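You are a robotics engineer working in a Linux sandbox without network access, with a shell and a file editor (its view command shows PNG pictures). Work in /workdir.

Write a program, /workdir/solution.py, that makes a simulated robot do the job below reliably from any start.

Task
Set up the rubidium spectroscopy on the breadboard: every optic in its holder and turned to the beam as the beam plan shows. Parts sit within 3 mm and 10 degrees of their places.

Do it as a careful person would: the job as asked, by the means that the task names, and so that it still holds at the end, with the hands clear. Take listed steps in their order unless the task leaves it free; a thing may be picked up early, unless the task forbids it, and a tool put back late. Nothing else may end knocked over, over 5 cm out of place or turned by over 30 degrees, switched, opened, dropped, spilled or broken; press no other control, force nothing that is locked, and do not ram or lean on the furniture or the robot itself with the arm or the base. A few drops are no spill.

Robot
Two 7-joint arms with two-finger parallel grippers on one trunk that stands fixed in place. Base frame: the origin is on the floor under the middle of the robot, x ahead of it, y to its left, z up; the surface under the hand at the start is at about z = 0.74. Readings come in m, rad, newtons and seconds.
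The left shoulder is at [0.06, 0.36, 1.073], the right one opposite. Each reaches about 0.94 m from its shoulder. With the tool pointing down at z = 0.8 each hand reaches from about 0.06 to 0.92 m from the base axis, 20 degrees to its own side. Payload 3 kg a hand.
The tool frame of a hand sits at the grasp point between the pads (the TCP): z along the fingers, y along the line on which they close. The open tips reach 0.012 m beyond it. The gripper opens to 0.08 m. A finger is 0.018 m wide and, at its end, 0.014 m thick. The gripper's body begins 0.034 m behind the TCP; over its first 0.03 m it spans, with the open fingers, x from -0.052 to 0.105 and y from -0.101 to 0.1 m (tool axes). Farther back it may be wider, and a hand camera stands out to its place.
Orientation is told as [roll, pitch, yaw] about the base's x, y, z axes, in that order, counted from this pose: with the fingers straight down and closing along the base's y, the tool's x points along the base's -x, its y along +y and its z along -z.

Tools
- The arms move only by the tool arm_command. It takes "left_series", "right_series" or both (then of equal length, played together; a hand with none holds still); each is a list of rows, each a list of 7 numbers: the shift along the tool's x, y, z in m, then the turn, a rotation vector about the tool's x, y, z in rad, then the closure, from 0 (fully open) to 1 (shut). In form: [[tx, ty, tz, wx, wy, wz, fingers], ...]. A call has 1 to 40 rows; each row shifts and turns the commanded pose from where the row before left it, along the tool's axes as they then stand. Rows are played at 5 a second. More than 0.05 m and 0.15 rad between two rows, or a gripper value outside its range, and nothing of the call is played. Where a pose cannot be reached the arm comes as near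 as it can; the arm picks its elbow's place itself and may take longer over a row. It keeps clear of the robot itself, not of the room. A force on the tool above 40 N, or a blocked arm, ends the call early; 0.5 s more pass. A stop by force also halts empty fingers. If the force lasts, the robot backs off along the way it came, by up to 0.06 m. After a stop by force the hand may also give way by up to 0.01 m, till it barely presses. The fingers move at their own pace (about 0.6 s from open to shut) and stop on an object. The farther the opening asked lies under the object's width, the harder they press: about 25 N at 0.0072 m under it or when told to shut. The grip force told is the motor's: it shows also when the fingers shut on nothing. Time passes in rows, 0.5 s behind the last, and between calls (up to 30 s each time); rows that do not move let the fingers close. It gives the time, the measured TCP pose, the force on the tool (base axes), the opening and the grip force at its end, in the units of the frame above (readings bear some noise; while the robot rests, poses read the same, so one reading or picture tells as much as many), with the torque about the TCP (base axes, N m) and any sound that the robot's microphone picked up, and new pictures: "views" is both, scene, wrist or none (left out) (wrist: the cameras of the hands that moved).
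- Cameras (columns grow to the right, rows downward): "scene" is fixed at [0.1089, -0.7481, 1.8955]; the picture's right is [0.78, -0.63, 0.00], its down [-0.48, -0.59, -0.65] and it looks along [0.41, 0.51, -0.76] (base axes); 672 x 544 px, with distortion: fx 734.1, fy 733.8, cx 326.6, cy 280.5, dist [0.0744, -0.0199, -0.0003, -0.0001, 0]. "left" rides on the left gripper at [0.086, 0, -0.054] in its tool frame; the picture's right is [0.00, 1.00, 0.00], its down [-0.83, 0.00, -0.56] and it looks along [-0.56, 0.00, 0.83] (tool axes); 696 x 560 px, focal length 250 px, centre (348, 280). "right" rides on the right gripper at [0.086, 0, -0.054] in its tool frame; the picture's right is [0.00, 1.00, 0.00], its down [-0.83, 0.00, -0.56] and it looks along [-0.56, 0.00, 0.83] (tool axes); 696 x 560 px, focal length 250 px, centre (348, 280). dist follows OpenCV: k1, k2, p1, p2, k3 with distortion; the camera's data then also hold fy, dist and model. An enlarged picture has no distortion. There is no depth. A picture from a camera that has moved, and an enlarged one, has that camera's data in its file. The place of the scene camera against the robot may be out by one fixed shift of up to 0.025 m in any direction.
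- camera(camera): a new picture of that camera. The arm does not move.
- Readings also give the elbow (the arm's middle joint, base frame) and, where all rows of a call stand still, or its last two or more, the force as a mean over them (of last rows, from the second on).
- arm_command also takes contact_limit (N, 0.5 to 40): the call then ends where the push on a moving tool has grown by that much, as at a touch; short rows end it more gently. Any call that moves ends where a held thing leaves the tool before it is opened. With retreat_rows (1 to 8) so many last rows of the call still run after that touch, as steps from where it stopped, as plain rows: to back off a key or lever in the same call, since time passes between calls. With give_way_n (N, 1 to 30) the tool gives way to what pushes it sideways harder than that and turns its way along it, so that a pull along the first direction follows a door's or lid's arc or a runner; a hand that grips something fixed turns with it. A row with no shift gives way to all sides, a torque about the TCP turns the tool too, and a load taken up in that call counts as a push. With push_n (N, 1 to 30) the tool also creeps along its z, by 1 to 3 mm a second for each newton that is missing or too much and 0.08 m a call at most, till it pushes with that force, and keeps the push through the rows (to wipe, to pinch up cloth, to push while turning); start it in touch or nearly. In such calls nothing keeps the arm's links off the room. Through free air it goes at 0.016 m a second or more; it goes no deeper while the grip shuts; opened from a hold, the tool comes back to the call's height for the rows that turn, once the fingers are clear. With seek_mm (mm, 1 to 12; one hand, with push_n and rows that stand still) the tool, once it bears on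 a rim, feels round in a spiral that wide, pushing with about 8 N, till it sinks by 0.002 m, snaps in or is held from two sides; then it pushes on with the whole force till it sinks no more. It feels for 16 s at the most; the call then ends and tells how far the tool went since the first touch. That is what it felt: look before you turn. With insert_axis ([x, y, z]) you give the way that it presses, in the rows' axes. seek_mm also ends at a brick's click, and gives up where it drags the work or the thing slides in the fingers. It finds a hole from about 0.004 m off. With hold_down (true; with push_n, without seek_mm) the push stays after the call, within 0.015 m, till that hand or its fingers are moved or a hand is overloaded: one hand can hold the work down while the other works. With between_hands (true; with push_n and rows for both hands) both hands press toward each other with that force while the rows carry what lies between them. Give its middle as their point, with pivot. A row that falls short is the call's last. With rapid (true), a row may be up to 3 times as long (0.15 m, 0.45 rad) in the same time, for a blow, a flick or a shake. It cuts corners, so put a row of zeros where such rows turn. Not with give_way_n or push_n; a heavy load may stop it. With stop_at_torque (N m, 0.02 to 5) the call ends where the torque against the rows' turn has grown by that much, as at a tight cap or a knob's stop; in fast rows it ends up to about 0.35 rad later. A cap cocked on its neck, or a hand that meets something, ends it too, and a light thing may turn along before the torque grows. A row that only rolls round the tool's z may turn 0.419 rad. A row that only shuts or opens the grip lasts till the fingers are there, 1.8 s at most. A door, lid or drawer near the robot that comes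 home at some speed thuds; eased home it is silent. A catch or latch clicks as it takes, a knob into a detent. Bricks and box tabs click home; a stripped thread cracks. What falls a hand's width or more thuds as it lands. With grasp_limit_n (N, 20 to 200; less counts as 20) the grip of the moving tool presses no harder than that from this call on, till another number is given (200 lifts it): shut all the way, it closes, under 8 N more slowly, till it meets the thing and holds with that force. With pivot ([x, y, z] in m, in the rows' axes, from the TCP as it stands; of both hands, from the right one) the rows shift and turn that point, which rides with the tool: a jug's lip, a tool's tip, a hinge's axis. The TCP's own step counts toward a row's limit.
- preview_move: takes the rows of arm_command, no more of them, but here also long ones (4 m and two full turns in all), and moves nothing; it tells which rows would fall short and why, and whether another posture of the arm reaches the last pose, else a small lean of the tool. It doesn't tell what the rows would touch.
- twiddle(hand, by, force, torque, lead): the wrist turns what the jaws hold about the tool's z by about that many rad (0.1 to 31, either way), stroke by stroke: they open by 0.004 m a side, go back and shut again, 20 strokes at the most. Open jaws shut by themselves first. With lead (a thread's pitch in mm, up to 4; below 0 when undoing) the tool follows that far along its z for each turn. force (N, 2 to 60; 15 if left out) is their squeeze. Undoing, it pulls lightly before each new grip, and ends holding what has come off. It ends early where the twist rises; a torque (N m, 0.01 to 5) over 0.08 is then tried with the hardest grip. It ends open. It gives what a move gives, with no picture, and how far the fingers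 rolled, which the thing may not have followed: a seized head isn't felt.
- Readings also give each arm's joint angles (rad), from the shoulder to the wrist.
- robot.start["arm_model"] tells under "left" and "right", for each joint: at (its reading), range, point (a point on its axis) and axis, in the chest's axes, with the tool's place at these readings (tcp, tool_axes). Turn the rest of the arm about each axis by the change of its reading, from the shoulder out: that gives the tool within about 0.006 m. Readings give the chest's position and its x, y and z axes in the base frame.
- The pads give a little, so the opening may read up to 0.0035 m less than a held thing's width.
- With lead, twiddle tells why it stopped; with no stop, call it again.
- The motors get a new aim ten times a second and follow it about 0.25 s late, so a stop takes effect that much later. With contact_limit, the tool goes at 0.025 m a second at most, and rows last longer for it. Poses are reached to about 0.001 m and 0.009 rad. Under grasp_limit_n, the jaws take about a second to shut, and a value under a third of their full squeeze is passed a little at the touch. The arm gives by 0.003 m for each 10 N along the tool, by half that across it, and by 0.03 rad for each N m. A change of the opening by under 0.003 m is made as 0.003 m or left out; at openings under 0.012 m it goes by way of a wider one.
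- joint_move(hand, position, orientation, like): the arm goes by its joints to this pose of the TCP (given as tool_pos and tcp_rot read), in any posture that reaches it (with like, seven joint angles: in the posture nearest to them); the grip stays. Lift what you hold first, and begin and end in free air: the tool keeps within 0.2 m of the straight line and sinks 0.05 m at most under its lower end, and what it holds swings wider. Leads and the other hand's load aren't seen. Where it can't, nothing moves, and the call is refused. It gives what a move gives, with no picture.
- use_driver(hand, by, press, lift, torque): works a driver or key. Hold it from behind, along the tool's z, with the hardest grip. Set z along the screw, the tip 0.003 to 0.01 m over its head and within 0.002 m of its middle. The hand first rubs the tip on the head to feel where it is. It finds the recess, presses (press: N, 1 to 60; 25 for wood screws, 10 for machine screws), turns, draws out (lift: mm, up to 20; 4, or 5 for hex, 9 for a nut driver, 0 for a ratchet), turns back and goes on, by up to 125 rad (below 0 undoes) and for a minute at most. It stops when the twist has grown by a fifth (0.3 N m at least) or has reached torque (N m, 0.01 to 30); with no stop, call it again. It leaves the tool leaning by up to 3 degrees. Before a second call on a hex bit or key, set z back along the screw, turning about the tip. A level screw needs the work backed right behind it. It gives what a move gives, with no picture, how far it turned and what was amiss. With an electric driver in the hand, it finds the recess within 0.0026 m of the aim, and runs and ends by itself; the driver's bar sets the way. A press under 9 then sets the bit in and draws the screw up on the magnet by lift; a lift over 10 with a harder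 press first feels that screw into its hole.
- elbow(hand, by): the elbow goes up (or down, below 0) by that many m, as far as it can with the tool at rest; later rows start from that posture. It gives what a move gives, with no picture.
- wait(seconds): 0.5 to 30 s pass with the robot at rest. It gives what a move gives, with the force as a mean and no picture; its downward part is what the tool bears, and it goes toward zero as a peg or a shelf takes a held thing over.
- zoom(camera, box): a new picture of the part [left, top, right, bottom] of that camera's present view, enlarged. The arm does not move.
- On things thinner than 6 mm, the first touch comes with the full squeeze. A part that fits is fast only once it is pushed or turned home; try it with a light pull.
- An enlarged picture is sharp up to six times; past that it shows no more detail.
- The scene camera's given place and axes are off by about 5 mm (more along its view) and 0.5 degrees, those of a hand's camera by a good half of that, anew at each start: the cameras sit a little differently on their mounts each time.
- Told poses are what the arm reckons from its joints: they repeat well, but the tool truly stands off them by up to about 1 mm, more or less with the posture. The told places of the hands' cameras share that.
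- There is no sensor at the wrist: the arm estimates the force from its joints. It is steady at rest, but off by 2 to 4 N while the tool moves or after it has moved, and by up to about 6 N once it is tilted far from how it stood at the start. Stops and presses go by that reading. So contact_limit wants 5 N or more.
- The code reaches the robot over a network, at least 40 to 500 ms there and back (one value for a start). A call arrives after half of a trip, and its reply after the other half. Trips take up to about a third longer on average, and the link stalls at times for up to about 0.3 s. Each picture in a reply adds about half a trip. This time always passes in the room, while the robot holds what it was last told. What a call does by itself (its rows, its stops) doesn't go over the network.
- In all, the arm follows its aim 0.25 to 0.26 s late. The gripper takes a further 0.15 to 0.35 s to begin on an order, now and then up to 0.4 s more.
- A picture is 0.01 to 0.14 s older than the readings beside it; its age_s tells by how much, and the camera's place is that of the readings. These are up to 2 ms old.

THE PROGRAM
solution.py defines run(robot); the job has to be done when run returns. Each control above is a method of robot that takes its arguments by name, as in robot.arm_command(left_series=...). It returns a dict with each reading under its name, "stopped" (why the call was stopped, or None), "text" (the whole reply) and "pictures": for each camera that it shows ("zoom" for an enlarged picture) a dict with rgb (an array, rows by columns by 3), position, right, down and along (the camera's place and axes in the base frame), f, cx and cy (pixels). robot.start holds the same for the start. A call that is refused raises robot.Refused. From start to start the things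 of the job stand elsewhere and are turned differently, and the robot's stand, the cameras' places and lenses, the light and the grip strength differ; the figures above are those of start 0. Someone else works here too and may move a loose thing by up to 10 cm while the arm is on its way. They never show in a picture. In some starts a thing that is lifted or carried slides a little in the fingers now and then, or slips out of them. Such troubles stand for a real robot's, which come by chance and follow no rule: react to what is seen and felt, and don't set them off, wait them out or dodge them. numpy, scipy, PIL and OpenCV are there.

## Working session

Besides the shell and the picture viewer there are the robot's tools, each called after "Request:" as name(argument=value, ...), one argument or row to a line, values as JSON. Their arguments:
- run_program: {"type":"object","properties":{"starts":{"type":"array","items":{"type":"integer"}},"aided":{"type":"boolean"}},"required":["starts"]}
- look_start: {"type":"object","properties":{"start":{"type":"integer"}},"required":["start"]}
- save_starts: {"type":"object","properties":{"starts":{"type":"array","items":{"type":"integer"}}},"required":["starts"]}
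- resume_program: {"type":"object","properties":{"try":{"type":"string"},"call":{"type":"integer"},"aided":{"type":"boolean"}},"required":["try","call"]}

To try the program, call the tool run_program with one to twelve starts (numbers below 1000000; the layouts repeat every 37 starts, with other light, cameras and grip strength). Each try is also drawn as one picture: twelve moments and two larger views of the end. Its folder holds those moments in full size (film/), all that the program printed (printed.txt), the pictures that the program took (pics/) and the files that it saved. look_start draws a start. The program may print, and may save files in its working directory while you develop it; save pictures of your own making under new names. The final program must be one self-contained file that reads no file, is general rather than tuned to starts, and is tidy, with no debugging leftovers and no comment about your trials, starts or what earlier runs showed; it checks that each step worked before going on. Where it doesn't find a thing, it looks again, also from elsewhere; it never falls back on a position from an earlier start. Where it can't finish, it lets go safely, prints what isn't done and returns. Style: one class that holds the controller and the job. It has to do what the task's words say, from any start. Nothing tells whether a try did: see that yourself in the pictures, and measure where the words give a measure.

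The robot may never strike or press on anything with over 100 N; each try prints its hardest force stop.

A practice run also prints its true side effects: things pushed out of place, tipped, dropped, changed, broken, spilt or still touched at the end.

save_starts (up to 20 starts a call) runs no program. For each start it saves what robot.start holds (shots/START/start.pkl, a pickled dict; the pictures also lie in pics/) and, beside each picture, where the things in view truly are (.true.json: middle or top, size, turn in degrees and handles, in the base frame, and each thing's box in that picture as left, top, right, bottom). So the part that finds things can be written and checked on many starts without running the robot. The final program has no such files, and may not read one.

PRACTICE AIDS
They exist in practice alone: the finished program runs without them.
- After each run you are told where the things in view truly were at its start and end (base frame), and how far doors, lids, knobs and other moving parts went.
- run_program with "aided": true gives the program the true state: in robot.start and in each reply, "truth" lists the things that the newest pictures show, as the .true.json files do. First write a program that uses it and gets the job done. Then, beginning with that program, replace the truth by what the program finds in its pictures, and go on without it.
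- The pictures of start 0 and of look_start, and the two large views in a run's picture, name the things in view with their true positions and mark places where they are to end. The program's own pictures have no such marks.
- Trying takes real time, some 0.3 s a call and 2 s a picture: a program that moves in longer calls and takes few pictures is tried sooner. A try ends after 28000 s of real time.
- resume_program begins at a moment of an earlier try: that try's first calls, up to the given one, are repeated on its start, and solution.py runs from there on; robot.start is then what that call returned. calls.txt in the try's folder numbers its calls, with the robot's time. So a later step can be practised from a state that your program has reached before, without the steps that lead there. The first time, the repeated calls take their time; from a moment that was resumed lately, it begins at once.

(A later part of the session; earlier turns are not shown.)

```bash
cd /workdir && cat dev/build.sh && wc -l src/*.py && cat src/a_geometry.py src/b_models.py
```

```text
#!/bin/bash
cd /workdir; cat src/*.py > out/sol.py
  164 src/a_geometry.py
   75 src/b_models.py
  452 src/c_vision.py
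  185 src/d_grasp.py
  417 src/e_job.py
 1293 total
"""Sets up the rubidium spectroscopy on the breadboard.

The hand cameras find the board, the stands, the cards and the fourteen optics by matching solid models to the
pictures. Each optic is then measured from close by, taken with a grasp that clears its neighbours, measured again in
the fingers, lowered into its holder and checked. Lengths are in metres unless a table says millimetres.
"""
from functools import lru_cache
from itertools import product
from types import SimpleNamespace as Record

import cv2
import numpy as np
from scipy.ndimage import maximum_filter
from scipy.optimize import least_squares
from scipy.spatial import ConvexHull
from scipy.spatial.transform import Rotation

MM = 0.001
X, Y, Z = np.eye(3)


# ---------------------------------------------------------------- poses and solids

def length(vectors):
    return np.linalg.norm(vectors, axis=-1)


def unit(vectors):
    return vectors / np.maximum(length(vectors), 1e-12)[..., None]


def turn(vectors):
    """Rotation matrices from rotation vectors."""
    vectors = np.asarray(vectors, float)
    return Rotation.from_rotvec(vectors.reshape(-1, 3)).as_matrix().reshape(*vectors.shape, 3)


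def turn_of(matrices):
    return Rotation.from_matrix(matrices.reshape(-1, 3, 3)).as_rotvec().reshape(matrices.shape[:-1])


def about(axis, degrees):
    return turn(np.radians(degrees)[..., None] * axis)


def swing(start, end):
    """The least rotation that takes one direction to another."""
    axis = np.cross(start, end)
    if length(axis) < 1e-6:
        axis = np.cross(start, [0.36, 0.48, 0.8])
    return turn(unit(axis) * np.arctan2(length(np.cross(start, end)), start @ end))


def frame(position=(0, 0, 0), axes=np.eye(3)):
    position = np.asarray(position, float)
    pose = np.zeros(np.broadcast_shapes(position.shape[:-1], axes.shape[:-2]) + (4, 4))
    pose[..., :3, :3], pose[..., :3, 3], pose[..., 3, 3] = axes, position, 1
    return pose


def place(pose):
    return pose[..., :3, 3]


def axes_of(pose):
    return pose[..., :3, :3]


def inverse(pose):
    back = np.swapaxes(axes_of(pose), -1, -2)
    return frame(-(back @ place(pose)[..., None])[..., 0], back)


def carry(pose, points):
    """Points moved by a pose, or by each of several poses."""
    shift = place(pose) if pose.ndim == 2 or np.ndim(points) == 1 else place(pose)[..., None, :]
    return points @ np.swapaxes(axes_of(pose), -1, -2) + shift


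def nudged(pose, change, pivot):
    """A pose shifted by change[:3] and turned by change[3:] about a pivot."""
    return frame(pivot + change[..., :3], turn(change[..., 3:])) @ frame(-pivot) @ pose


def evenly(weights, count):
    """Indices spread over a list in proportion to its weights."""
    total = np.cumsum(weights + 1e-15)
    return np.searchsorted(total, (np.arange(count) + 0.5) / count * total[-1])


def solid(corners, tone):
    """A convex solid, from its corners in millimetres, with samples of its edges and of its skin."""
    hull = ConvexHull(np.asarray(corners, float) * MM)
    corners, normals = hull.points, hull.equations[:, :3]
    edges = []
    for face, triangle in enumerate(hull.simplices):
        for side, other in enumerate(hull.neighbors[face]):
            if other > face and normals[face] @ normals[other] < 0.9999:
                a, b = corners[np.delete(triangle, side)]
                count = int(np.clip(np.ceil(length(b - a) / 0.003), 1, 40))
                rest = [*unit(b - a), *normals[face], *normals[other], length(b - a) / count]
                edges += [[*(a + (b - a) * (step + 0.5) / count), *rest] for step in range(count)]
    triangles = corners[hull.simplices]
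    count = int(np.clip(hull.area / 0.003 ** 2, 12, 1000))
    faces = evenly(length(np.cross(triangles[:, 1] - triangles[:, 0], triangles[:, 2] - triangles[:, 0])), count)
    blend = np.random.default_rng(0).dirichlet(np.ones(3), count)
    skin = np.c_[np.einsum('ni,nij->nj', blend, triangles[faces]), normals[faces], np.full(count, hull.area / count)]
    planes = hull.equations[np.unique(hull.equations.round(5) + 0.0, axis=0, return_index=True)[1]]
    return Record(corners=corners, planes=planes, edges=np.array(edges), skin=skin, volume=hull.volume, tone=tone)


def box(centre, size, tone, chamfer=0.0):
    signs = np.array(list(product((-1, 1), repeat=3)))
    halves = np.array(size) / 2 - chamfer * (1 - np.eye(3)[:3 if chamfer else 1])
    return solid(np.concatenate([signs * half for half in halves]) + centre, tone)


def rod(centre, axis, diameter, span, tone, sides=24):
    angles = (np.arange(sides) + 0.5) * 2 * np.pi / sides
    rim = (np.outer(np.cos(angles), np.roll(axis, 1)) + np.outer(np.sin(angles), np.roll(axis, 2))) * diameter / 2
    return solid(np.concatenate([rim + axis * span / 2, rim - axis * span / 2]) + centre, tone)


def shape(*solids):
    """Several solids as one rigid body; centre is that of its mass, head that of its first solid."""
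    most = max(len(s.planes) for s in solids)
    corners = np.concatenate([s.corners for s in solids])
    centre = np.average([s.corners.mean(0) for s in solids], 0, [s.volume for s in solids])
    return Record(solids=solids, corners=corners, centre=centre, head=solids[0].corners.mean(0),
                  radius=length(corners - centre).max(),
                  planes=np.array([np.resize(s.planes, (most, 4)) for s in solids]),
                  tones=np.array([s.tone for s in solids]),
                  edges=np.concatenate([s.edges for s in solids]),
                  edge_owner=np.concatenate([np.full(len(s.edges), k) for k, s in enumerate(solids)]),
                  skin=np.concatenate([s.skin for s in solids]),
                  skin_owner=np.concatenate([np.full(len(s.skin), k) for k, s in enumerate(solids)]))


def hidden(body, points, owners, eye):
    """Which points of a body are hidden from the eye by its other solids."""
    start = body.planes[..., :3] @ points.T + body.planes[..., 3:]
    end = (body.planes[..., :3] @ eye + body.planes[..., 3])[..., None]
    with np.errstate(divide='ignore', invalid='ignore'):
        at = start / (start - end)
    enter = np.where(start > 0, np.where(end > 0, 1, at), 0).max(1)
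    leave = np.where((start <= 0) & (end > 0), at, 1).min(1)
    blocked = (leave - enter > 2e-3) & (body.tones != 'glass')[:, None]
    blocked[owners, np.arange(len(points))] = False
    return blocked.any(0)


def outline(body, eye, most=300):
    """The visible edges of a body: points, the directions across them, and which of them are silhouettes."""
    edges = body.edges
    ray = eye - edges[:, :3]
    first, second = (ray * edges[:, 6:9]).sum(1) > 0, (ray * edges[:, 9:12]).sum(1) > 0
    rim = first != second
    crease = first & second & ((edges[:, 6:9] * edges[:, 9:12]).sum(1) < 0.8)
    keep = np.flatnonzero(rim | crease)
    keep = keep[np.unique(evenly(edges[keep, 12] * length(np.cross(edges[keep, 3:6], unit(ray[keep]))), most))]
    keep = keep[~hidden(body, edges[keep, :3], body.edge_owner[keep], eye)]
    across = unit(np.cross(edges[keep, 3:6], ray[keep]))
    across *= np.sign((across * (edges[keep, 6:9] + edges[keep, 9:12])).sum(1))[:, None]
    return edges[keep, :3], across, rim[keep]


# ---------------------------------------------------------------- the things on the bench (millimetres)

POST = rod((0, 0, 19), Z, 12.6, 38, 'steel')


def ring(tone, diameter, *more):
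    return shape(rod((0, 0, 57), Y, diameter, 12, tone, 32), rod((0, 0, 57), Y, 24, 12.6, 'steel'), POST, *more)


def cradle(x, y, axis_height, floor):
    """The two forks and end stops that carry the cell."""
    solids = []
    for side in (-1, 1):
        for shift, size, top in (((0, 27), (34, 8), -12.5), ((-15, 27), (4, 8), -0.5), ((15, 27), (4, 8), -0.5),
                                 ((0, 37.5), (16, 3), -6.5)):
            height = axis_height + top - floor
            solids.append(box((x + shift[0], y + side * shift[1], floor + height / 2), (*size, height), 'silver'))
    return solids


# An optic's frame: origin under its post, z up, its front towards -y. The cell lies along x.
SHAPES = {
    'collimator': shape(box((0, 0, 55), (30, 14, 34), 'red', 1.8), rod((0, -17.4, 57), Y, 16, 20.8, 'brass'),
                        rod((0, 12.4, 57), Y, 7.5, 10.8, 'steel', 8), POST),
    'iris': ring('silver', 38, rod((0, 0, 57), Y, 9, 13, 'black', 12), rod((0, 0, 80), Z, 3.5, 8, 'steel', 8)),
    'mirror': shape(box((0, 2, 57), (38, 10, 38), 'black', 1.8), box((0, -7.7, 57), (36, 6.6, 36), 'black', 1.3),
                    rod((0, -11.4, 57), Y, 29, 1, 'steel'),
                    *[rod((-s, 18.4, 57 + s), Y, 12.5, 7.4, 'steel', 10) for s in (-12, 12)],
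                    *[rod((-s, 11, 57 + s), Y, 5, 8, 'brass', 8) for s in (-12, 12)], POST),
    'dump': shape(rod((0, 4, 57.3), Y, 22, 24, 'grey'), rod((0, -10, 57.3), Y, 21.6, 3.6, 'steel'),
                  *[rod((0, y, 57.3), Y, 27, 2, 'grey') for y in (1, 6, 11)],
                  box((0, 0, 43), (12, 12, 10), 'grey'), POST),
    'blue waveplate': ring('blue', 37.4),
    'yellow waveplate': ring('yellow', 37.4),
    'lens': ring('green', 37.6),
    'cube': shape(box((0, 0, 42), (34, 34, 8), 'teal', 1.8), box((0, 0, 56.3), (20, 20, 20.6), 'glass'),
                  solid([[s + t, s - t, z] for s in (-9.6, 9.6) for t in (-1, 1) for z in (66.2, 66.8)], 'black'),
                  POST),
    'cell': shape(*[rod((x, 0, 0), X, 25, 14.4, 'copper') for x in (-27.2, 27.2)],
                  rod((0, 0, 0), X, 24.6, 40, 'glass')),
    'filter': shape(box((0, 0, 56), (36, 10, 36), 'purple', 1.8), box((0, 0, 56), (24, 10.6, 24), 'black'), POST),
    'photodiode': shape(box((0, 0, 58.3), (32, 24, 40.6), 'orange', 2.8), rod((0, -16.3, 57), Y, 22, 8.6, 'steel'),
                        rod((0, 2, 84), Z, 9.4, 11, 'steel', 12), POST),
}
TWO_WAYS = ('iris', 'blue waveplate', 'yellow waveplate', 'lens', 'cube', 'cell', 'filter')

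# The beam plan in the leaflet's order: optic, place on the board (x away from the robot, y left), turn in degrees.
PLAN = (('collimator', 95, 0, 180), ('iris', 95, 115, 0), ('mirror', 95, 185, -45), ('dump', 55, 65, -90),
        ('mirror', 0, 185, 45), ('blue waveplate', 0, 125, 0), ('cube', 0, 65, 90), ('cell', 0, -8, 90),
        ('yellow waveplate', 0, -80, 0), ('filter', 0, -130, 0), ('mirror', 0, -185, 180),
        ('mirror', -78, 65, 45), ('lens', -78, -20, 0), ('photodiode', -78, -105, 180))
BEAM_LINES = (((95, 0), (95, 185)), ((95, 185), (0, 185)), ((0, 185), (0, -185)),
              ((55, 65), (-78, 65)), ((-78, 65), (-78, -105)))
HOLES = np.array([[(i - 4.5) * 25, (j - 8.5) * 25, 0] for i in range(10) for j in range(18)
                  if not (i in (0, 9) and j in (0, 17))]) * MM

TABLE_TOP, BOARD_TOP = 0.740, 0.753
TABLE = shape(box((145, 0, -23), (700, 1220, 20), 'table'))
BOARD = shape(box((0, 0, -6.5), (260, 450, 13), 'board'), *cradle(0, -8, 63, 0),
              *[rod((x, y, z / 2), Z, diameter, z, 'black', 16) for kind, x, y, _ in PLAN if kind != 'cell'
                for diameter, z in ((25, 30), (31, 5))])
SOCKETS = {1: [*product((-114, -38, 38), (-36, 36)), (114, 36)], -1: [*product((-114, -38, 38), (-36, 36))]}
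STANDS = {side: shape(box((0, 0, 5.5), (290, 132, 11), 'white'), *(cradle(110, 0, 31, 11) if side < 0 else ()),
                      *[rod((x, y, 21), Z, 22, 20, 'silver', 16) for x, y in SOCKETS[side]]) for side in SOCKETS}
CARD = shape(solid([(x, y, z) for x, z in ((0, 0), (140, 265), (188, 0)) for y in (-210, 210)], 'white'))

# Colours against the board's grey: log brightness, log red over green, log blue over green.
TONES = {'red': (-0.8, 0.87, 0.0), 'orange': (-0.6, 0.53, -0.55), 'copper': (-0.5, 0.38, -0.3),
         'brass': (-0.6, 0.18, -0.45), 'yellow': (-0.4, 0.14, -0.9), 'green': (-0.7, -0.64, -0.4),
         'teal': (-0.3, -0.62, 0.05), 'blue': (-0.5, -0.38, 0.66), 'purple': (-0.6, 0.34, 0.66),
         'black': (-1.35, -0.02, 0.08), 'grey': (-0.7, -0.02, 0.06), 'steel': (-0.7, -0.05, 0.12),
         'silver': (0.0, -0.03, 0.06), 'table': (-0.03, -0.21, 0.19), 'board': (0.1, 0.0, 0.0),
         'white': (0.35, -0.01, -0.02)}
```

```bash
cd /workdir && cat src/c_vision.py
```

```text
# ---------------------------------------------------------------- pictures

def project(view, points):
    """Pixels and depths of base-frame points in a view."""
    local = (points - place(view.pose)) @ axes_of(view.pose)
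    depth = np.maximum(local[..., 2], 1e-3)
    return local[..., :2] / depth[..., None] * view.f + view.centre, depth


def sample(image, pixels, border=0.0):
    flat = pixels.reshape(-1, 2).astype(np.float32)
    grid = np.resize(flat, (len(flat) // 1024 + 1, 1024, 2))
    values = cv2.remap(image, grid, None, cv2.INTER_LINEAR, borderValue=(border,) * 4)
    return values.reshape(-1, *image.shape[2:])[:len(flat)].reshape(pixels.shape[:-1] + image.shape[2:])


def blur(image, sigma):
    return cv2.GaussianBlur(image, (0, 0), sigma)


def paint(canvas, view, pose, solids, value):
    """Draws solids into a canvas of the view's size."""
    for one in solids:
        pixels, depth = project(view, carry(pose, one.corners))
        if depth.min() < 0.01:
            pixels, depth = project(view, carry(pose, np.r_[one.corners, one.edges[:, :3], one.skin[:, :3]]))
        if (depth >= 0.01).sum() > 2:
            cv2.fillConvexPoly(canvas, cv2.convexHull(pixels[depth >= 0.01].round().astype(np.int32)), value)


def develop(picture, mount, blockers):
    """A view from a picture; blockers are the poses and solids of the hand that hides some of it."""
    left, _, right = np.linalg.svd(np.array([picture['right'], picture['down'], picture['along']]).T)
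    told = frame(picture['position'], left @ right)
    rgb = picture['rgb'].astype(np.float32)
    view = Record(told=told, pose=told @ mount, f=picture['f'], centre=np.array([picture['cx'], picture['cy']]) - 0.5,
                  log=blur(np.log(rgb + 14), 0.9), shade=None)
    covered = np.zeros(rgb.shape[:2], np.uint8)
    for pose, solids in blockers:
        paint(covered, view, pose, solids, 1)
    view.open = 1 - cv2.dilate(covered, np.ones((int(view.f / 20),) * 2, np.uint8))
    return view


def shades(view):
    red, green, blue = cv2.split(view.log)
    return np.dstack([(red + green + blue) / 3, red - green, blue - green])


def likeness(shade, tone):
    """How well each pixel agrees with a colour, from 0 to 1."""
    bright, *chroma = TONES[tone]
    strength = np.hypot(*chroma)
    way = np.array(chroma) / strength if strength > 0.25 else np.array([-0.5, 0.87])
    spreads = {'steel': 0.6, 'black': 0.35, 'grey': 0.3, 'silver': 0.35}.get(tone, 0.55), \
        0.11 + 0.2 * strength, 0.06 + 0.1 * strength
    basis = np.array([[1, 0, 0], [0, *way], [0, -way[1], way[0]]]) / np.array(spreads)[:, None]
    apart = cv2.transform(shade, np.c_[basis, -basis @ TONES[tone]])
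    if tone == 'black':
        apart[..., 0] = np.maximum(apart[..., 0], 0)
    return np.exp(-0.5 * cv2.transform(apart * apart, np.ones((1, 3))))


def explain(view, fixtures):
    """Works out a view's colours and where it shows nothing but the bare table, board or stands."""
    label = np.zeros(view.open.shape, np.uint8)
    floors = ('table', 'board', 'white')
    for thing in fixtures:
        if thing.body is not CARD:
            plate = thing.body.solids[0]
            paint(label, view, thing.pose, [plate], 0)
            paint(label, view, thing.pose @ frame(Z * plate.corners[:, 2].max()) @ np.diag([1, 1, 0, 1]), [plate],
                  1 + floors.index(plate.tone))
    for thing in fixtures:
        paint(label, view, thing.pose, thing.body.solids[0 if thing.body is CARD else 1:], 0)
    view.bare = cv2.erode(view.open * (label > 0), np.ones((3, 3), np.uint8))
    apart = shades(view) - np.array([(0, 0, 0)] + [TONES[floor] for floor in floors], np.float32)[label]
    seen = apart[::4, ::4][view.bare[::4, ::4] > 0]
    light = np.median(seen, 0) if len(seen) > 20 else np.median(apart[::4, ::4], (0, 1))
    view.shade = shades(view) - light
    apart -= light
    small, local = apart[::4, ::4], np.zeros_like(apart[::4, ::4])
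    for _ in range(3):
        weight = view.bare[::4, ::4] / (1 + (((small - local) / np.float32([0.25, 0.06, 0.07])) ** 2).sum(2)) ** 2
        for floor in (1, 2, 3):
            own = (label[::4, ::4] == floor)
            share = (weight * own).astype(np.float32)
            sigma = view.f / 50
            local[own] = (blur(small * share[..., None], sigma) / (blur(share, sigma) + 0.003)[..., None])[own]
    apart -= np.repeat(np.repeat(local, 4, 0), 4, 1)[:len(label), :label.shape[1]]
    apart /= np.float32([0.28, 0.06, 0.07])
    view.plain = np.exp(-0.5 * cv2.transform(apart * apart, np.ones((1, 3))))


def evidence(view, kind, others):
    """Maps of how far each pixel speaks for each of an optic's colours, with the other optics masked out."""
    free = view.bare.copy()
    for other in others:
        paint(free, view, other.pose, other.body.solids, 0)
    free = cv2.erode(free, np.ones((2, 2), np.uint8)).astype(np.float32)
    maps = []
    for tone in palette(kind):
        like = likeness(view.shade, tone)
        maps.append(free * (like - view.plain) / (like + view.plain + 0.1))
    return Record(pose=view.pose, f=view.f, centre=view.centre, log=view.log, open=view.open, free=free,
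                  maps=np.array(maps))


def shows(view, point, margin=0.015):
    """Is a point in the picture, with some room round it, and not behind the hand?"""
    pixels, depth = project(view, point + margin * np.r_[[[0, 0, 0]], axes_of(view.pose).T[:2], -axes_of(view.pose).T[:2]])
    return depth[0] > 0.03 and sample(view.open, pixels).sum() >= 4


def best_views(views, point, most=6):
    near = [view for view in views if shows(view, point)]
    return sorted(near, key=lambda view: length(place(view.pose) - point) / view.f)[:most]


# ---------------------------------------------------------------- matching models to pictures

SIGHTS = unit(np.array([[np.cos(2.4 * k), np.sin(2.4 * k), np.tan(np.arcsin((k + 0.5) / 100 - 1))] for k in range(200)]))


def palette(kind):
    return sorted(set(SHAPES[kind].tones) - {'glass'})


@lru_cache(None)
def aspects(kind):
    """An optic's visible skin and outline as seen along each of SIGHTS."""
    body, table = SHAPES[kind], []
    skin, owner = (rows[body.tones[body.skin_owner] != 'glass'] for rows in (body.skin, body.skin_owner))
    for sight in SIGHTS:
        eye = body.centre + 0.25 * sight
        area = skin[:, 6] * np.maximum((skin[:, 3:6] * unit(eye - skin[:, :3])).sum(1), 0)
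        front = area > 0
        area[front] *= ~hidden(body, skin[front, :3], owner[front], eye)
        spots = evenly(area, 60)
        points, across, rim = outline(body, eye, 200)
        edges = evenly(rim + 0.3, 60)
        table.append((skin[spots, :3], np.searchsorted(palette(kind), body.tones[owner[spots]]), area.sum(),
                      points[edges], across[edges]))
    spots, tones, area, points, across = map(np.array, zip(*table))
    return Record(spots=spots, tones=tones, area=area / area.mean(), points=points, across=across)


@lru_cache(None)
def resting_ways(kind):
    """The poses, other than upright, in which an optic can lie on a flat top, with its head over the origin."""
    body = SHAPES[kind]
    hull = ConvexHull(body.corners)
    gaps = -(hull.equations[:, :3] @ body.centre + hull.equations[:, 3])
    feet = body.centre + hull.equations[:, :3] * gaps[:, None]
    stable = np.flatnonzero((feet @ hull.equations[:, :3].T + hull.equations[:, 3]).max(1) < 1e-5)
    downs, ways = [] if kind == 'cell' else [-Z], []
    for face in stable[np.argsort(gaps[stable])]:
        down = hull.equations[face, :3]
        twins = [down, down * (-1, -1, 1)] if kind in TWO_WAYS else [down]
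        if all(twin @ other < 0.85 for twin in twins for other in downs):
            downs.append(down)
            ways.append(frame(Z * (gaps[face] - down @ (body.head - body.centre)), swing(down, -Z)) @ frame(-body.head))
    return np.array(ways[:1 if kind == 'cell' else 6])


def rate(kind, poses, clues, reach):
    """How well an optic in each of the poses agrees with the colours and edges of the pictures."""
    seen, total, weight = aspects(kind), 0.0, 0.0
    for clue in clues:
        eye = carry(inverse(poses), place(clue.pose)) - SHAPES[kind].centre
        sight = (eye @ SIGHTS.T).argmax(1)
        size = np.array(clue.free.shape[::-1])
        column, row = np.moveaxis(project(clue, carry(poses, seen.spots[sight]))[0].round().astype(int).clip(0, size - 1), -1, 0)
        inside = (row > 0) & (column > 0) & (row < size[1] - 1) & (column < size[0] - 1)
        colour = (clue.maps[seen.tones[sight], row, column] * inside).mean(1) * np.sqrt(seen.area[sight])
        inner, outer = (project(clue, carry(poses, seen.points[sight] + side * reach * seen.across[sight]))[0]
                        for side in (-1, 1))
        step = ((sample(clue.log, inner) - sample(clue.log, outer)) ** 2).sum(2)
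        free = sample(clue.free, inner) * sample(clue.open, outer)
        edge = (free * (step / (step + 0.08) - 0.3)).mean(1) / 0.7
        sharpness = min(clue.f / length(eye).mean(), 1500.0)
        total = total + sharpness * (colour + edge) / 2
        weight = weight + sharpness * (0.3 + 0.7 * free.mean(1))
    return total / (weight + 500)


def edges_near(view, pixels, normals, spread):
    """How far the picture's edges lie from the pixels along their normals, and how sure that is."""
    reach = int(np.ceil(2.5 * np.median(spread))) + 2
    steps = np.arange(-reach, reach + 1.0)
    profile = sample(view.log, pixels[:, None] + normals[:, None] * steps[:, None], np.nan)
    slope = np.nan_to_num(length(profile[:, 2:] - profile[:, :-2]))
    before, here, after = slope[:, :-2], slope[:, 1:-1], slope[:, 2:]
    peak = (here > before) & (here >= after)
    at = steps[2:-2] + peak * 0.5 * (before - after) / np.minimum(before - 2 * here + after, -1e-6)
    weight = peak * here ** 2 / (here ** 2 + 0.15 ** 2) * np.exp(-0.5 * (at / spread[:, None]) ** 2)
    total = weight.sum(1)
    return (weight * at).sum(1) / (total + 1e-9), total / (total + 0.3) * sample(view.open, pixels)


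def refine(body, pose, views, slack, scales=(2, 2, 1.2, 1.2, 0.7, 0.7, 0.4, 0.4), axes=np.eye(3)):
    """Pulls a body's outline onto the edges in the views. Slack: how far it may shift and turn along the axes."""
    change, pivot, fitted, support = np.zeros(6), carry(pose, body.centre), pose, 0.0
    spring = np.kron(np.eye(2), axes) / np.array(slack)
    for scale in scales:
        stiffness = spring @ spring.T
        pull, trust = -stiffness @ change, []
        for view in views:
            points, across, rim = outline(body, carry(inverse(fitted), place(view.pose)))
            points, across = carry(fitted, points), across @ axes_of(fitted).T
            pixels, depth = project(view, points)
            stride = (project(view, points + across * 1e-4)[0] - pixels) / 1e-4
            offset, sure = edges_near(view, pixels, unit(stride), np.clip(scale * MM * view.f / depth, 0.8, 25))
            sure *= depth > 0.02
            trust.append(sure[sample(view.open, pixels) > 0])
            lever = np.c_[across, np.cross(points - pivot - change[:3], across)]
            weight = sure * np.where(rim, 0.2, 0.1) / (scale * MM + depth / view.f) ** 2
            stiffness += lever.T @ (lever * weight[:, None])
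            pull += lever.T @ (weight * offset / np.maximum(length(stride), 1))
        change += 1.3 * np.linalg.solve(stiffness, pull)
        fitted, trust = nudged(pose, change, pivot), np.concatenate([[0.0], *trust])
        support = trust.mean()
    return fitted, support


def grid_over(xs, ys, z):
    return np.stack(np.broadcast_arrays(xs[:, None], ys, z), -1)


def top_view(views, images, points, least=0.5):
    """The mean of the views' images at the given points."""
    total = count = 0.0
    for view, image in zip(views, images):
        pixels = project(view, points)[0]
        seen = sample(view.open, pixels)
        total, count = total + sample(image, pixels) * seen, count + seen
    return (total / (count + least)).astype(np.float32)


def best_match(picture, points, stencil, turns):
    """The place and turn at which a stencil (x, y and weight of each of its points) best matches a top view."""
    cell, found = length(points[1, 0] - points[0, 0]), []
    half = int(length(stencil[:, :2]).max() / cell) + 1
    for degrees in turns:
        kernel = np.zeros((2 * half + 1,) * 2, np.float32)
        cells = (stencil[:, :2] @ about(Z, degrees)[:2, :2].T / cell).round().astype(int) + half
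        np.add.at(kernel, tuple(cells.T), stencil[:, 2] / np.abs(stencil[:, 2]).sum())
        match = cv2.filter2D(picture, -1, kernel, borderType=cv2.BORDER_CONSTANT)
        found.append((match.max(), degrees, np.unravel_index(match.argmax(), match.shape)))
    score, degrees, index = max(found)
    return frame(points[index], about(Z, degrees)), score


def find_board(views):
    """The board's pose, from the red beam lines drawn on it."""
    points = grid_over(np.arange(0.25, 1.1, 0.002), np.arange(-0.6, 0.6, 0.002), BOARD_TOP)
    redness = [np.clip(view.log[..., 0] - view.log[..., 1:].max(2), 0, 0.4) for view in views]
    red = top_view(views, redness, points)
    lines = np.concatenate([np.linspace(a, b, int(length(np.subtract(a, b)))) for a, b in BEAM_LINES]) * MM
    return best_match(blur(red, 1.5) - blur(red, 5), points, np.c_[lines, np.ones(len(lines))], range(-20, 21))


def find_holes(view, board, reach):
    """The board's threaded holes that a view shows clearly, with their pixels; reach is in millimetres."""
    pixels, depth = project(view, carry(board, HOLES))
    steep = np.abs(unit(carry(board, HOLES) - place(view.pose))[:, 2])
    clear = (sample(cv2.erode(view.open, np.ones((31, 31), np.uint8), borderValue=0), pixels) > 0)
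    half, inner = 2 * reach + 16, 2 * reach
    steps = np.arange(-half, half + 1) * MM / 2
    circle = length(np.moveaxis(np.mgrid[-15:16, -15:16], 0, -1)).round() == 14
    grey, found = view.log.mean(2), []
    for hole in HOLES[clear & (view.f / depth * steep > 500)]:
        patch = sample(grey, project(view, carry(board, hole + grid_over(steps, steps, 0.0)))[0])
        dark = blur(patch, 6) - blur(patch, 2.4)
        i, j = np.add(np.unravel_index(dark[16:-16, 16:-16].argmax(), (2 * inner + 1,) * 2), 16)
        if max(abs(i - half), abs(j - half)) < inner and dark[i, j] > 0.08 \
                and patch[i - 15:i + 16, j - 15:j + 16][circle].std() < 0.11:
            fine = [0.5 * (a - c) / (a - 2 * b + c) for a, b, c in (dark[i - 1:i + 2, j], dark[i, j - 1:j + 2])]
            spot = hole + np.r_[np.add(fine, (i, j)) - half, 0] * MM / 2
            found.append([*hole, *project(view, carry(board, spot))[0]])
    return np.array(found).reshape(-1, 5)


def calibrate(views, board):
    """Corrects the board's pose and the cameras' mounts until the holes agree in all views."""
    def unpack(values):
        mounts = {side: frame(six[:3], turn(six[3:])) for side, six in ((1, values[:6]), (-1, values[6:12]))}
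        for view in views:
            view.pose = view.told @ mounts[view.side]
        return board @ frame([*values[12:14], 0], turn(Z * values[14])), mounts

    def misses(values):
        pose, rows = unpack(values)[0], []
        for view, holes in sightings:
            pixels, depth = project(view, carry(pose, holes[:, :3]))
            rows.append(((pixels - holes[:, 3:]) * depth[:, None] / view.f / MM).ravel())
        return np.concatenate(rows + [values[:12] / 0.008])

    values = np.zeros(15)
    for reach in (11, 7, 4):
        pose = unpack(values)[0]
        sightings = [(view, find_holes(view, pose, reach)) for view in views]
        values = least_squares(misses, values, loss='soft_l1', f_scale=0.3, x_scale=0.001).x
    agreeing = (length(misses(values)[:-12].reshape(-1, 2)) < 1).sum()
    return *unpack(values), agreeing


def outline_stencil(inside, outside):
    """A stencil that is positive in one rectangle and negative in the rest of another (x0, x1, y0, y1)."""
    x, y = np.mgrid[outside[0]:outside[1]:0.002, outside[2]:outside[3]:0.002].reshape(2, -1)
    within = (x > inside[0]) & (x < inside[1]) & (y > inside[2]) & (y < inside[3])
    return np.c_[x, y, np.where(within, 1 / within.sum(), -1 / (~within).sum())]


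def find_furniture(views, board):
    """The stands beside the board and the cards behind it."""
    table = Record(body=TABLE, pose=board)
    for view in views:
        explain(view, [table, Record(body=BOARD, pose=board)])
    whiteness = [np.clip((view.shade[..., 1] + 0.16) / 0.1, 0, 1) * np.clip(view.shade[..., 0] / 0.4 + 1, 0, 1)
                 for view in views]
    found = []
    for side in (1, -1):
        searches = ((STANDS[side], 0.011, (-0.3, 0.25), (0.23, 0.6), (-0.145, 0.145, -0.066, 0.066),
                     (-0.16, 0.16, -0.081, 0.081), range(-40, 41, 2)),
                    (CARD, 0.0, (0.14, 0.5), (-0.1, 0.6), (0, 0.03, -0.21, 0.21),
                     (-0.02, 0.03, -0.23, 0.23), range(-20, 21, 2)))
        for body, height, xs, ys, inside, outside, turns in searches:
            points = place(board) * (1, 1, 0) + grid_over(np.arange(*xs, 0.003), np.sort(side * np.arange(*ys, 0.003)),
                                                          TABLE_TOP + height)
            pose, score = best_match(top_view(views, whiteness, points, 0.01), points,
                                     outline_stencil(inside, outside), turns)
            pose, _ = refine(body, frame(-Z * height) @ pose, views, (0.02, 0.02, 1e-4, 1e-3, 1e-3, 0.1),
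                             (4, 4, 3, 3, 2, 2, 1, 1))
            found.append(Record(body=body, pose=pose, side=side, score=score))
    return found


def top_under(things, points, first_only=False):
    """The height of the highest solid under each point; with first_only, of the plates alone."""
    heights = np.full(len(points), TABLE_TOP)
    for thing in things:
        local = carry(inverse(thing.pose), points)
        for one in thing.body.solids[:1 if first_only else None]:
            low, high = one.corners.min(0), one.corners.max(0)
            over = ((local[:, :2] > low[:2]) & (local[:, :2] < high[:2])).all(1)
            heights[over] = np.maximum(heights[over], thing.pose[2, 3] + high[2])
    return heights


def peaks(score, count):
    found = np.argwhere((score == maximum_filter(score, 7)) & (score > 0.04))
    return found[np.argsort(-score[tuple(found.T)])[:count]]


def hot_spots(kind, clues, xs, ys, count):
    """The places where the pictures show most of an optic's head, or of a post if the head has no colour."""
    tone = 'steel' if kind == 'iris' else SHAPES[kind].tones[0]
    images = [blur(np.maximum(clue.maps[palette(kind).index(tone)], 0), clue.f / 70) for clue in clues]
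    levels = np.arange(0.752, 0.815, 0.012)
    volume = np.array([top_view(clues, images, grid_over(xs, ys, z), 1.0) for z in levels])
    spots = [(xs[i], ys[j], levels[volume[:, i, j].argmax()]) for i, j in peaks(volume.max(0), count)]
    if kind == 'iris':
        spots += [(xs[i], ys[j], 0.8) for i, j in peaks(np.sort(volume, 0)[1:4].mean(0), count)]
    return np.array(spots).reshape(-1, 3)


def improve(kind, pose, clues, spread, reach):
    """A random search for a better pose near the given one."""
    random, spread = np.random.default_rng(0), np.array(spread)
    for shrink in (1, 0.8, 0.6, 0.4):
        changes = random.normal(size=(120, 6)) * spread * shrink
        pivot = carry(pose, SHAPES[kind].centre)
        scores = rate(kind, nudged(pose, changes, pivot), clues, reach)
        pose = nudged(pose, changes[np.argsort(-scores)[:6]].mean(0), pivot)
    return pose


def unrolled(kind, pose):
    """The pose itself; for the cell, whose roll means nothing, the pose with its z on top."""
    if kind != 'cell':
        return pose
    side = unit(np.cross(Z, pose[:3, 0]))
    return frame(place(pose), np.c_[pose[:3, 0], side, np.cross(pose[:3, 0], side)])


def settle(kind, pose, clues):
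    """The best fit near a pose, as a sighting with its score."""
    upright = kind != 'cell' and pose[2, 2] > 0.995
    slack = (0.005, 0.005, 0.001, 0.01, 0.01, 0.3) if upright else (0.005, 0.005, 0.005, 0.2, 0.2, 0.3)
    pose = unrolled(kind, refine(SHAPES[kind], pose, clues, slack)[0])
    return Record(kind=kind, body=SHAPES[kind], pose=pose, score=rate(kind, pose[None], clues, 0.0013)[0])


def sunk_in(body, pose, things):
    """The share of a body's skin that lies well inside other things, or under the table."""
    points = carry(pose, body.skin[::3, :3])
    inside = points[:, 2] < TABLE_TOP - 0.003
    for thing in things:
        if length(carry(thing.pose, thing.body.centre) - carry(pose, body.centre)) < body.radius + thing.body.radius:
            planes = thing.body.planes
            inside |= ((planes[..., :3] @ carry(inverse(thing.pose), points).T + planes[..., 3:]).max(1) < -0.002).any(0)
    return inside.mean()


def guesses_at(kind, spot, clues, plates, seats, steps):
    """The likeliest poses of an optic with its head near a spot: standing, lying or in one of the seats."""
    body, groups, found = SHAPES[kind], [], []
    points = spot + grid_over(steps, steps, 0.0).reshape(-1, 3)
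    points[:, 2] = top_under(plates, points, True)
    turns = frame(axes=about(Z, np.arange(0, 360, 20)))
    for height in np.unique(points[:, 2].round(4)):
        level = np.c_[points[:, :2], np.full(len(points), height)]
        if kind != 'cell' and spot[2] > 0.77:
            groups.append((frame(level)[:, None] @ turns @ frame(-body.head * (1, 1, 0)), (0.002, 0.002, 0, 0, 0, 0.15)))
    for seat in seats:
        if seat.for_cell == (kind == 'cell') and length((place(seat.pose) - spot)[:2]) < 0.015 + length(body.head[:2]):
            groups.append((seat.pose @ turns, (0.0005, 0.0005, 0, 0, 0, 0.15)))
    if spot[2] < 0.795:
        groups += [(frame(points[::2])[:, None] @ turns @ way, (0.003, 0.003, 0.003, 0.12, 0.12, 0.15))
                   for way in resting_ways(kind)]
    for poses, spread in groups:
        poses = poses.reshape(-1, 4, 4)
        scores = rate(kind, poses, clues, 0.003)
        apart = length(turn_of(axes_of(poses) @ axes_of(poses[scores.argmax()]).T)) > 1
        found += [Record(score=scores[index], pose=poses[index], spread=spread)
                  for index in (scores.argmax(), np.where(apart, scores, -1).argmax())]
    return found


def search(kind, spots, views, fixtures, others, seats):
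    """The best sighting of an optic near any of the spots, or None. Spots may be a function of the clues."""
    body, plates = SHAPES[kind], [thing for thing in fixtures if thing.body is not CARD]
    clues = [evidence(view, kind, others) for view in views]
    best = Record(score=0.1, pose=None)
    spots, steps = spots(clues) if callable(spots) else spots, np.arange(-8, 9, 4) * MM
    for tries in (8, 4):
        guesses = [guess for spot in spots if best_views(clues, spot)
                   for guess in guesses_at(kind, spot, best_views(clues, spot, 5), plates, seats, steps)]
        guesses.sort(key=lambda guess: -guess.score)
        for guess in guesses[:tries]:
            near = best_views(clues, carry(guess.pose, body.head))
            if guess.score > 0.5 * guesses[0].score and near:
                sighting = settle(kind, improve(kind, guess.pose, near, guess.spread, 0.002), near)
                sighting.score -= 2 * sunk_in(body, sighting.pose, [*fixtures, *others])
                best = max(best, sighting, key=lambda one: one.score)
        if best.pose is None:
            return None
        spots, steps = [carry(best.pose, body.head)], np.arange(-4, 5, 2) * MM
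    return best
```

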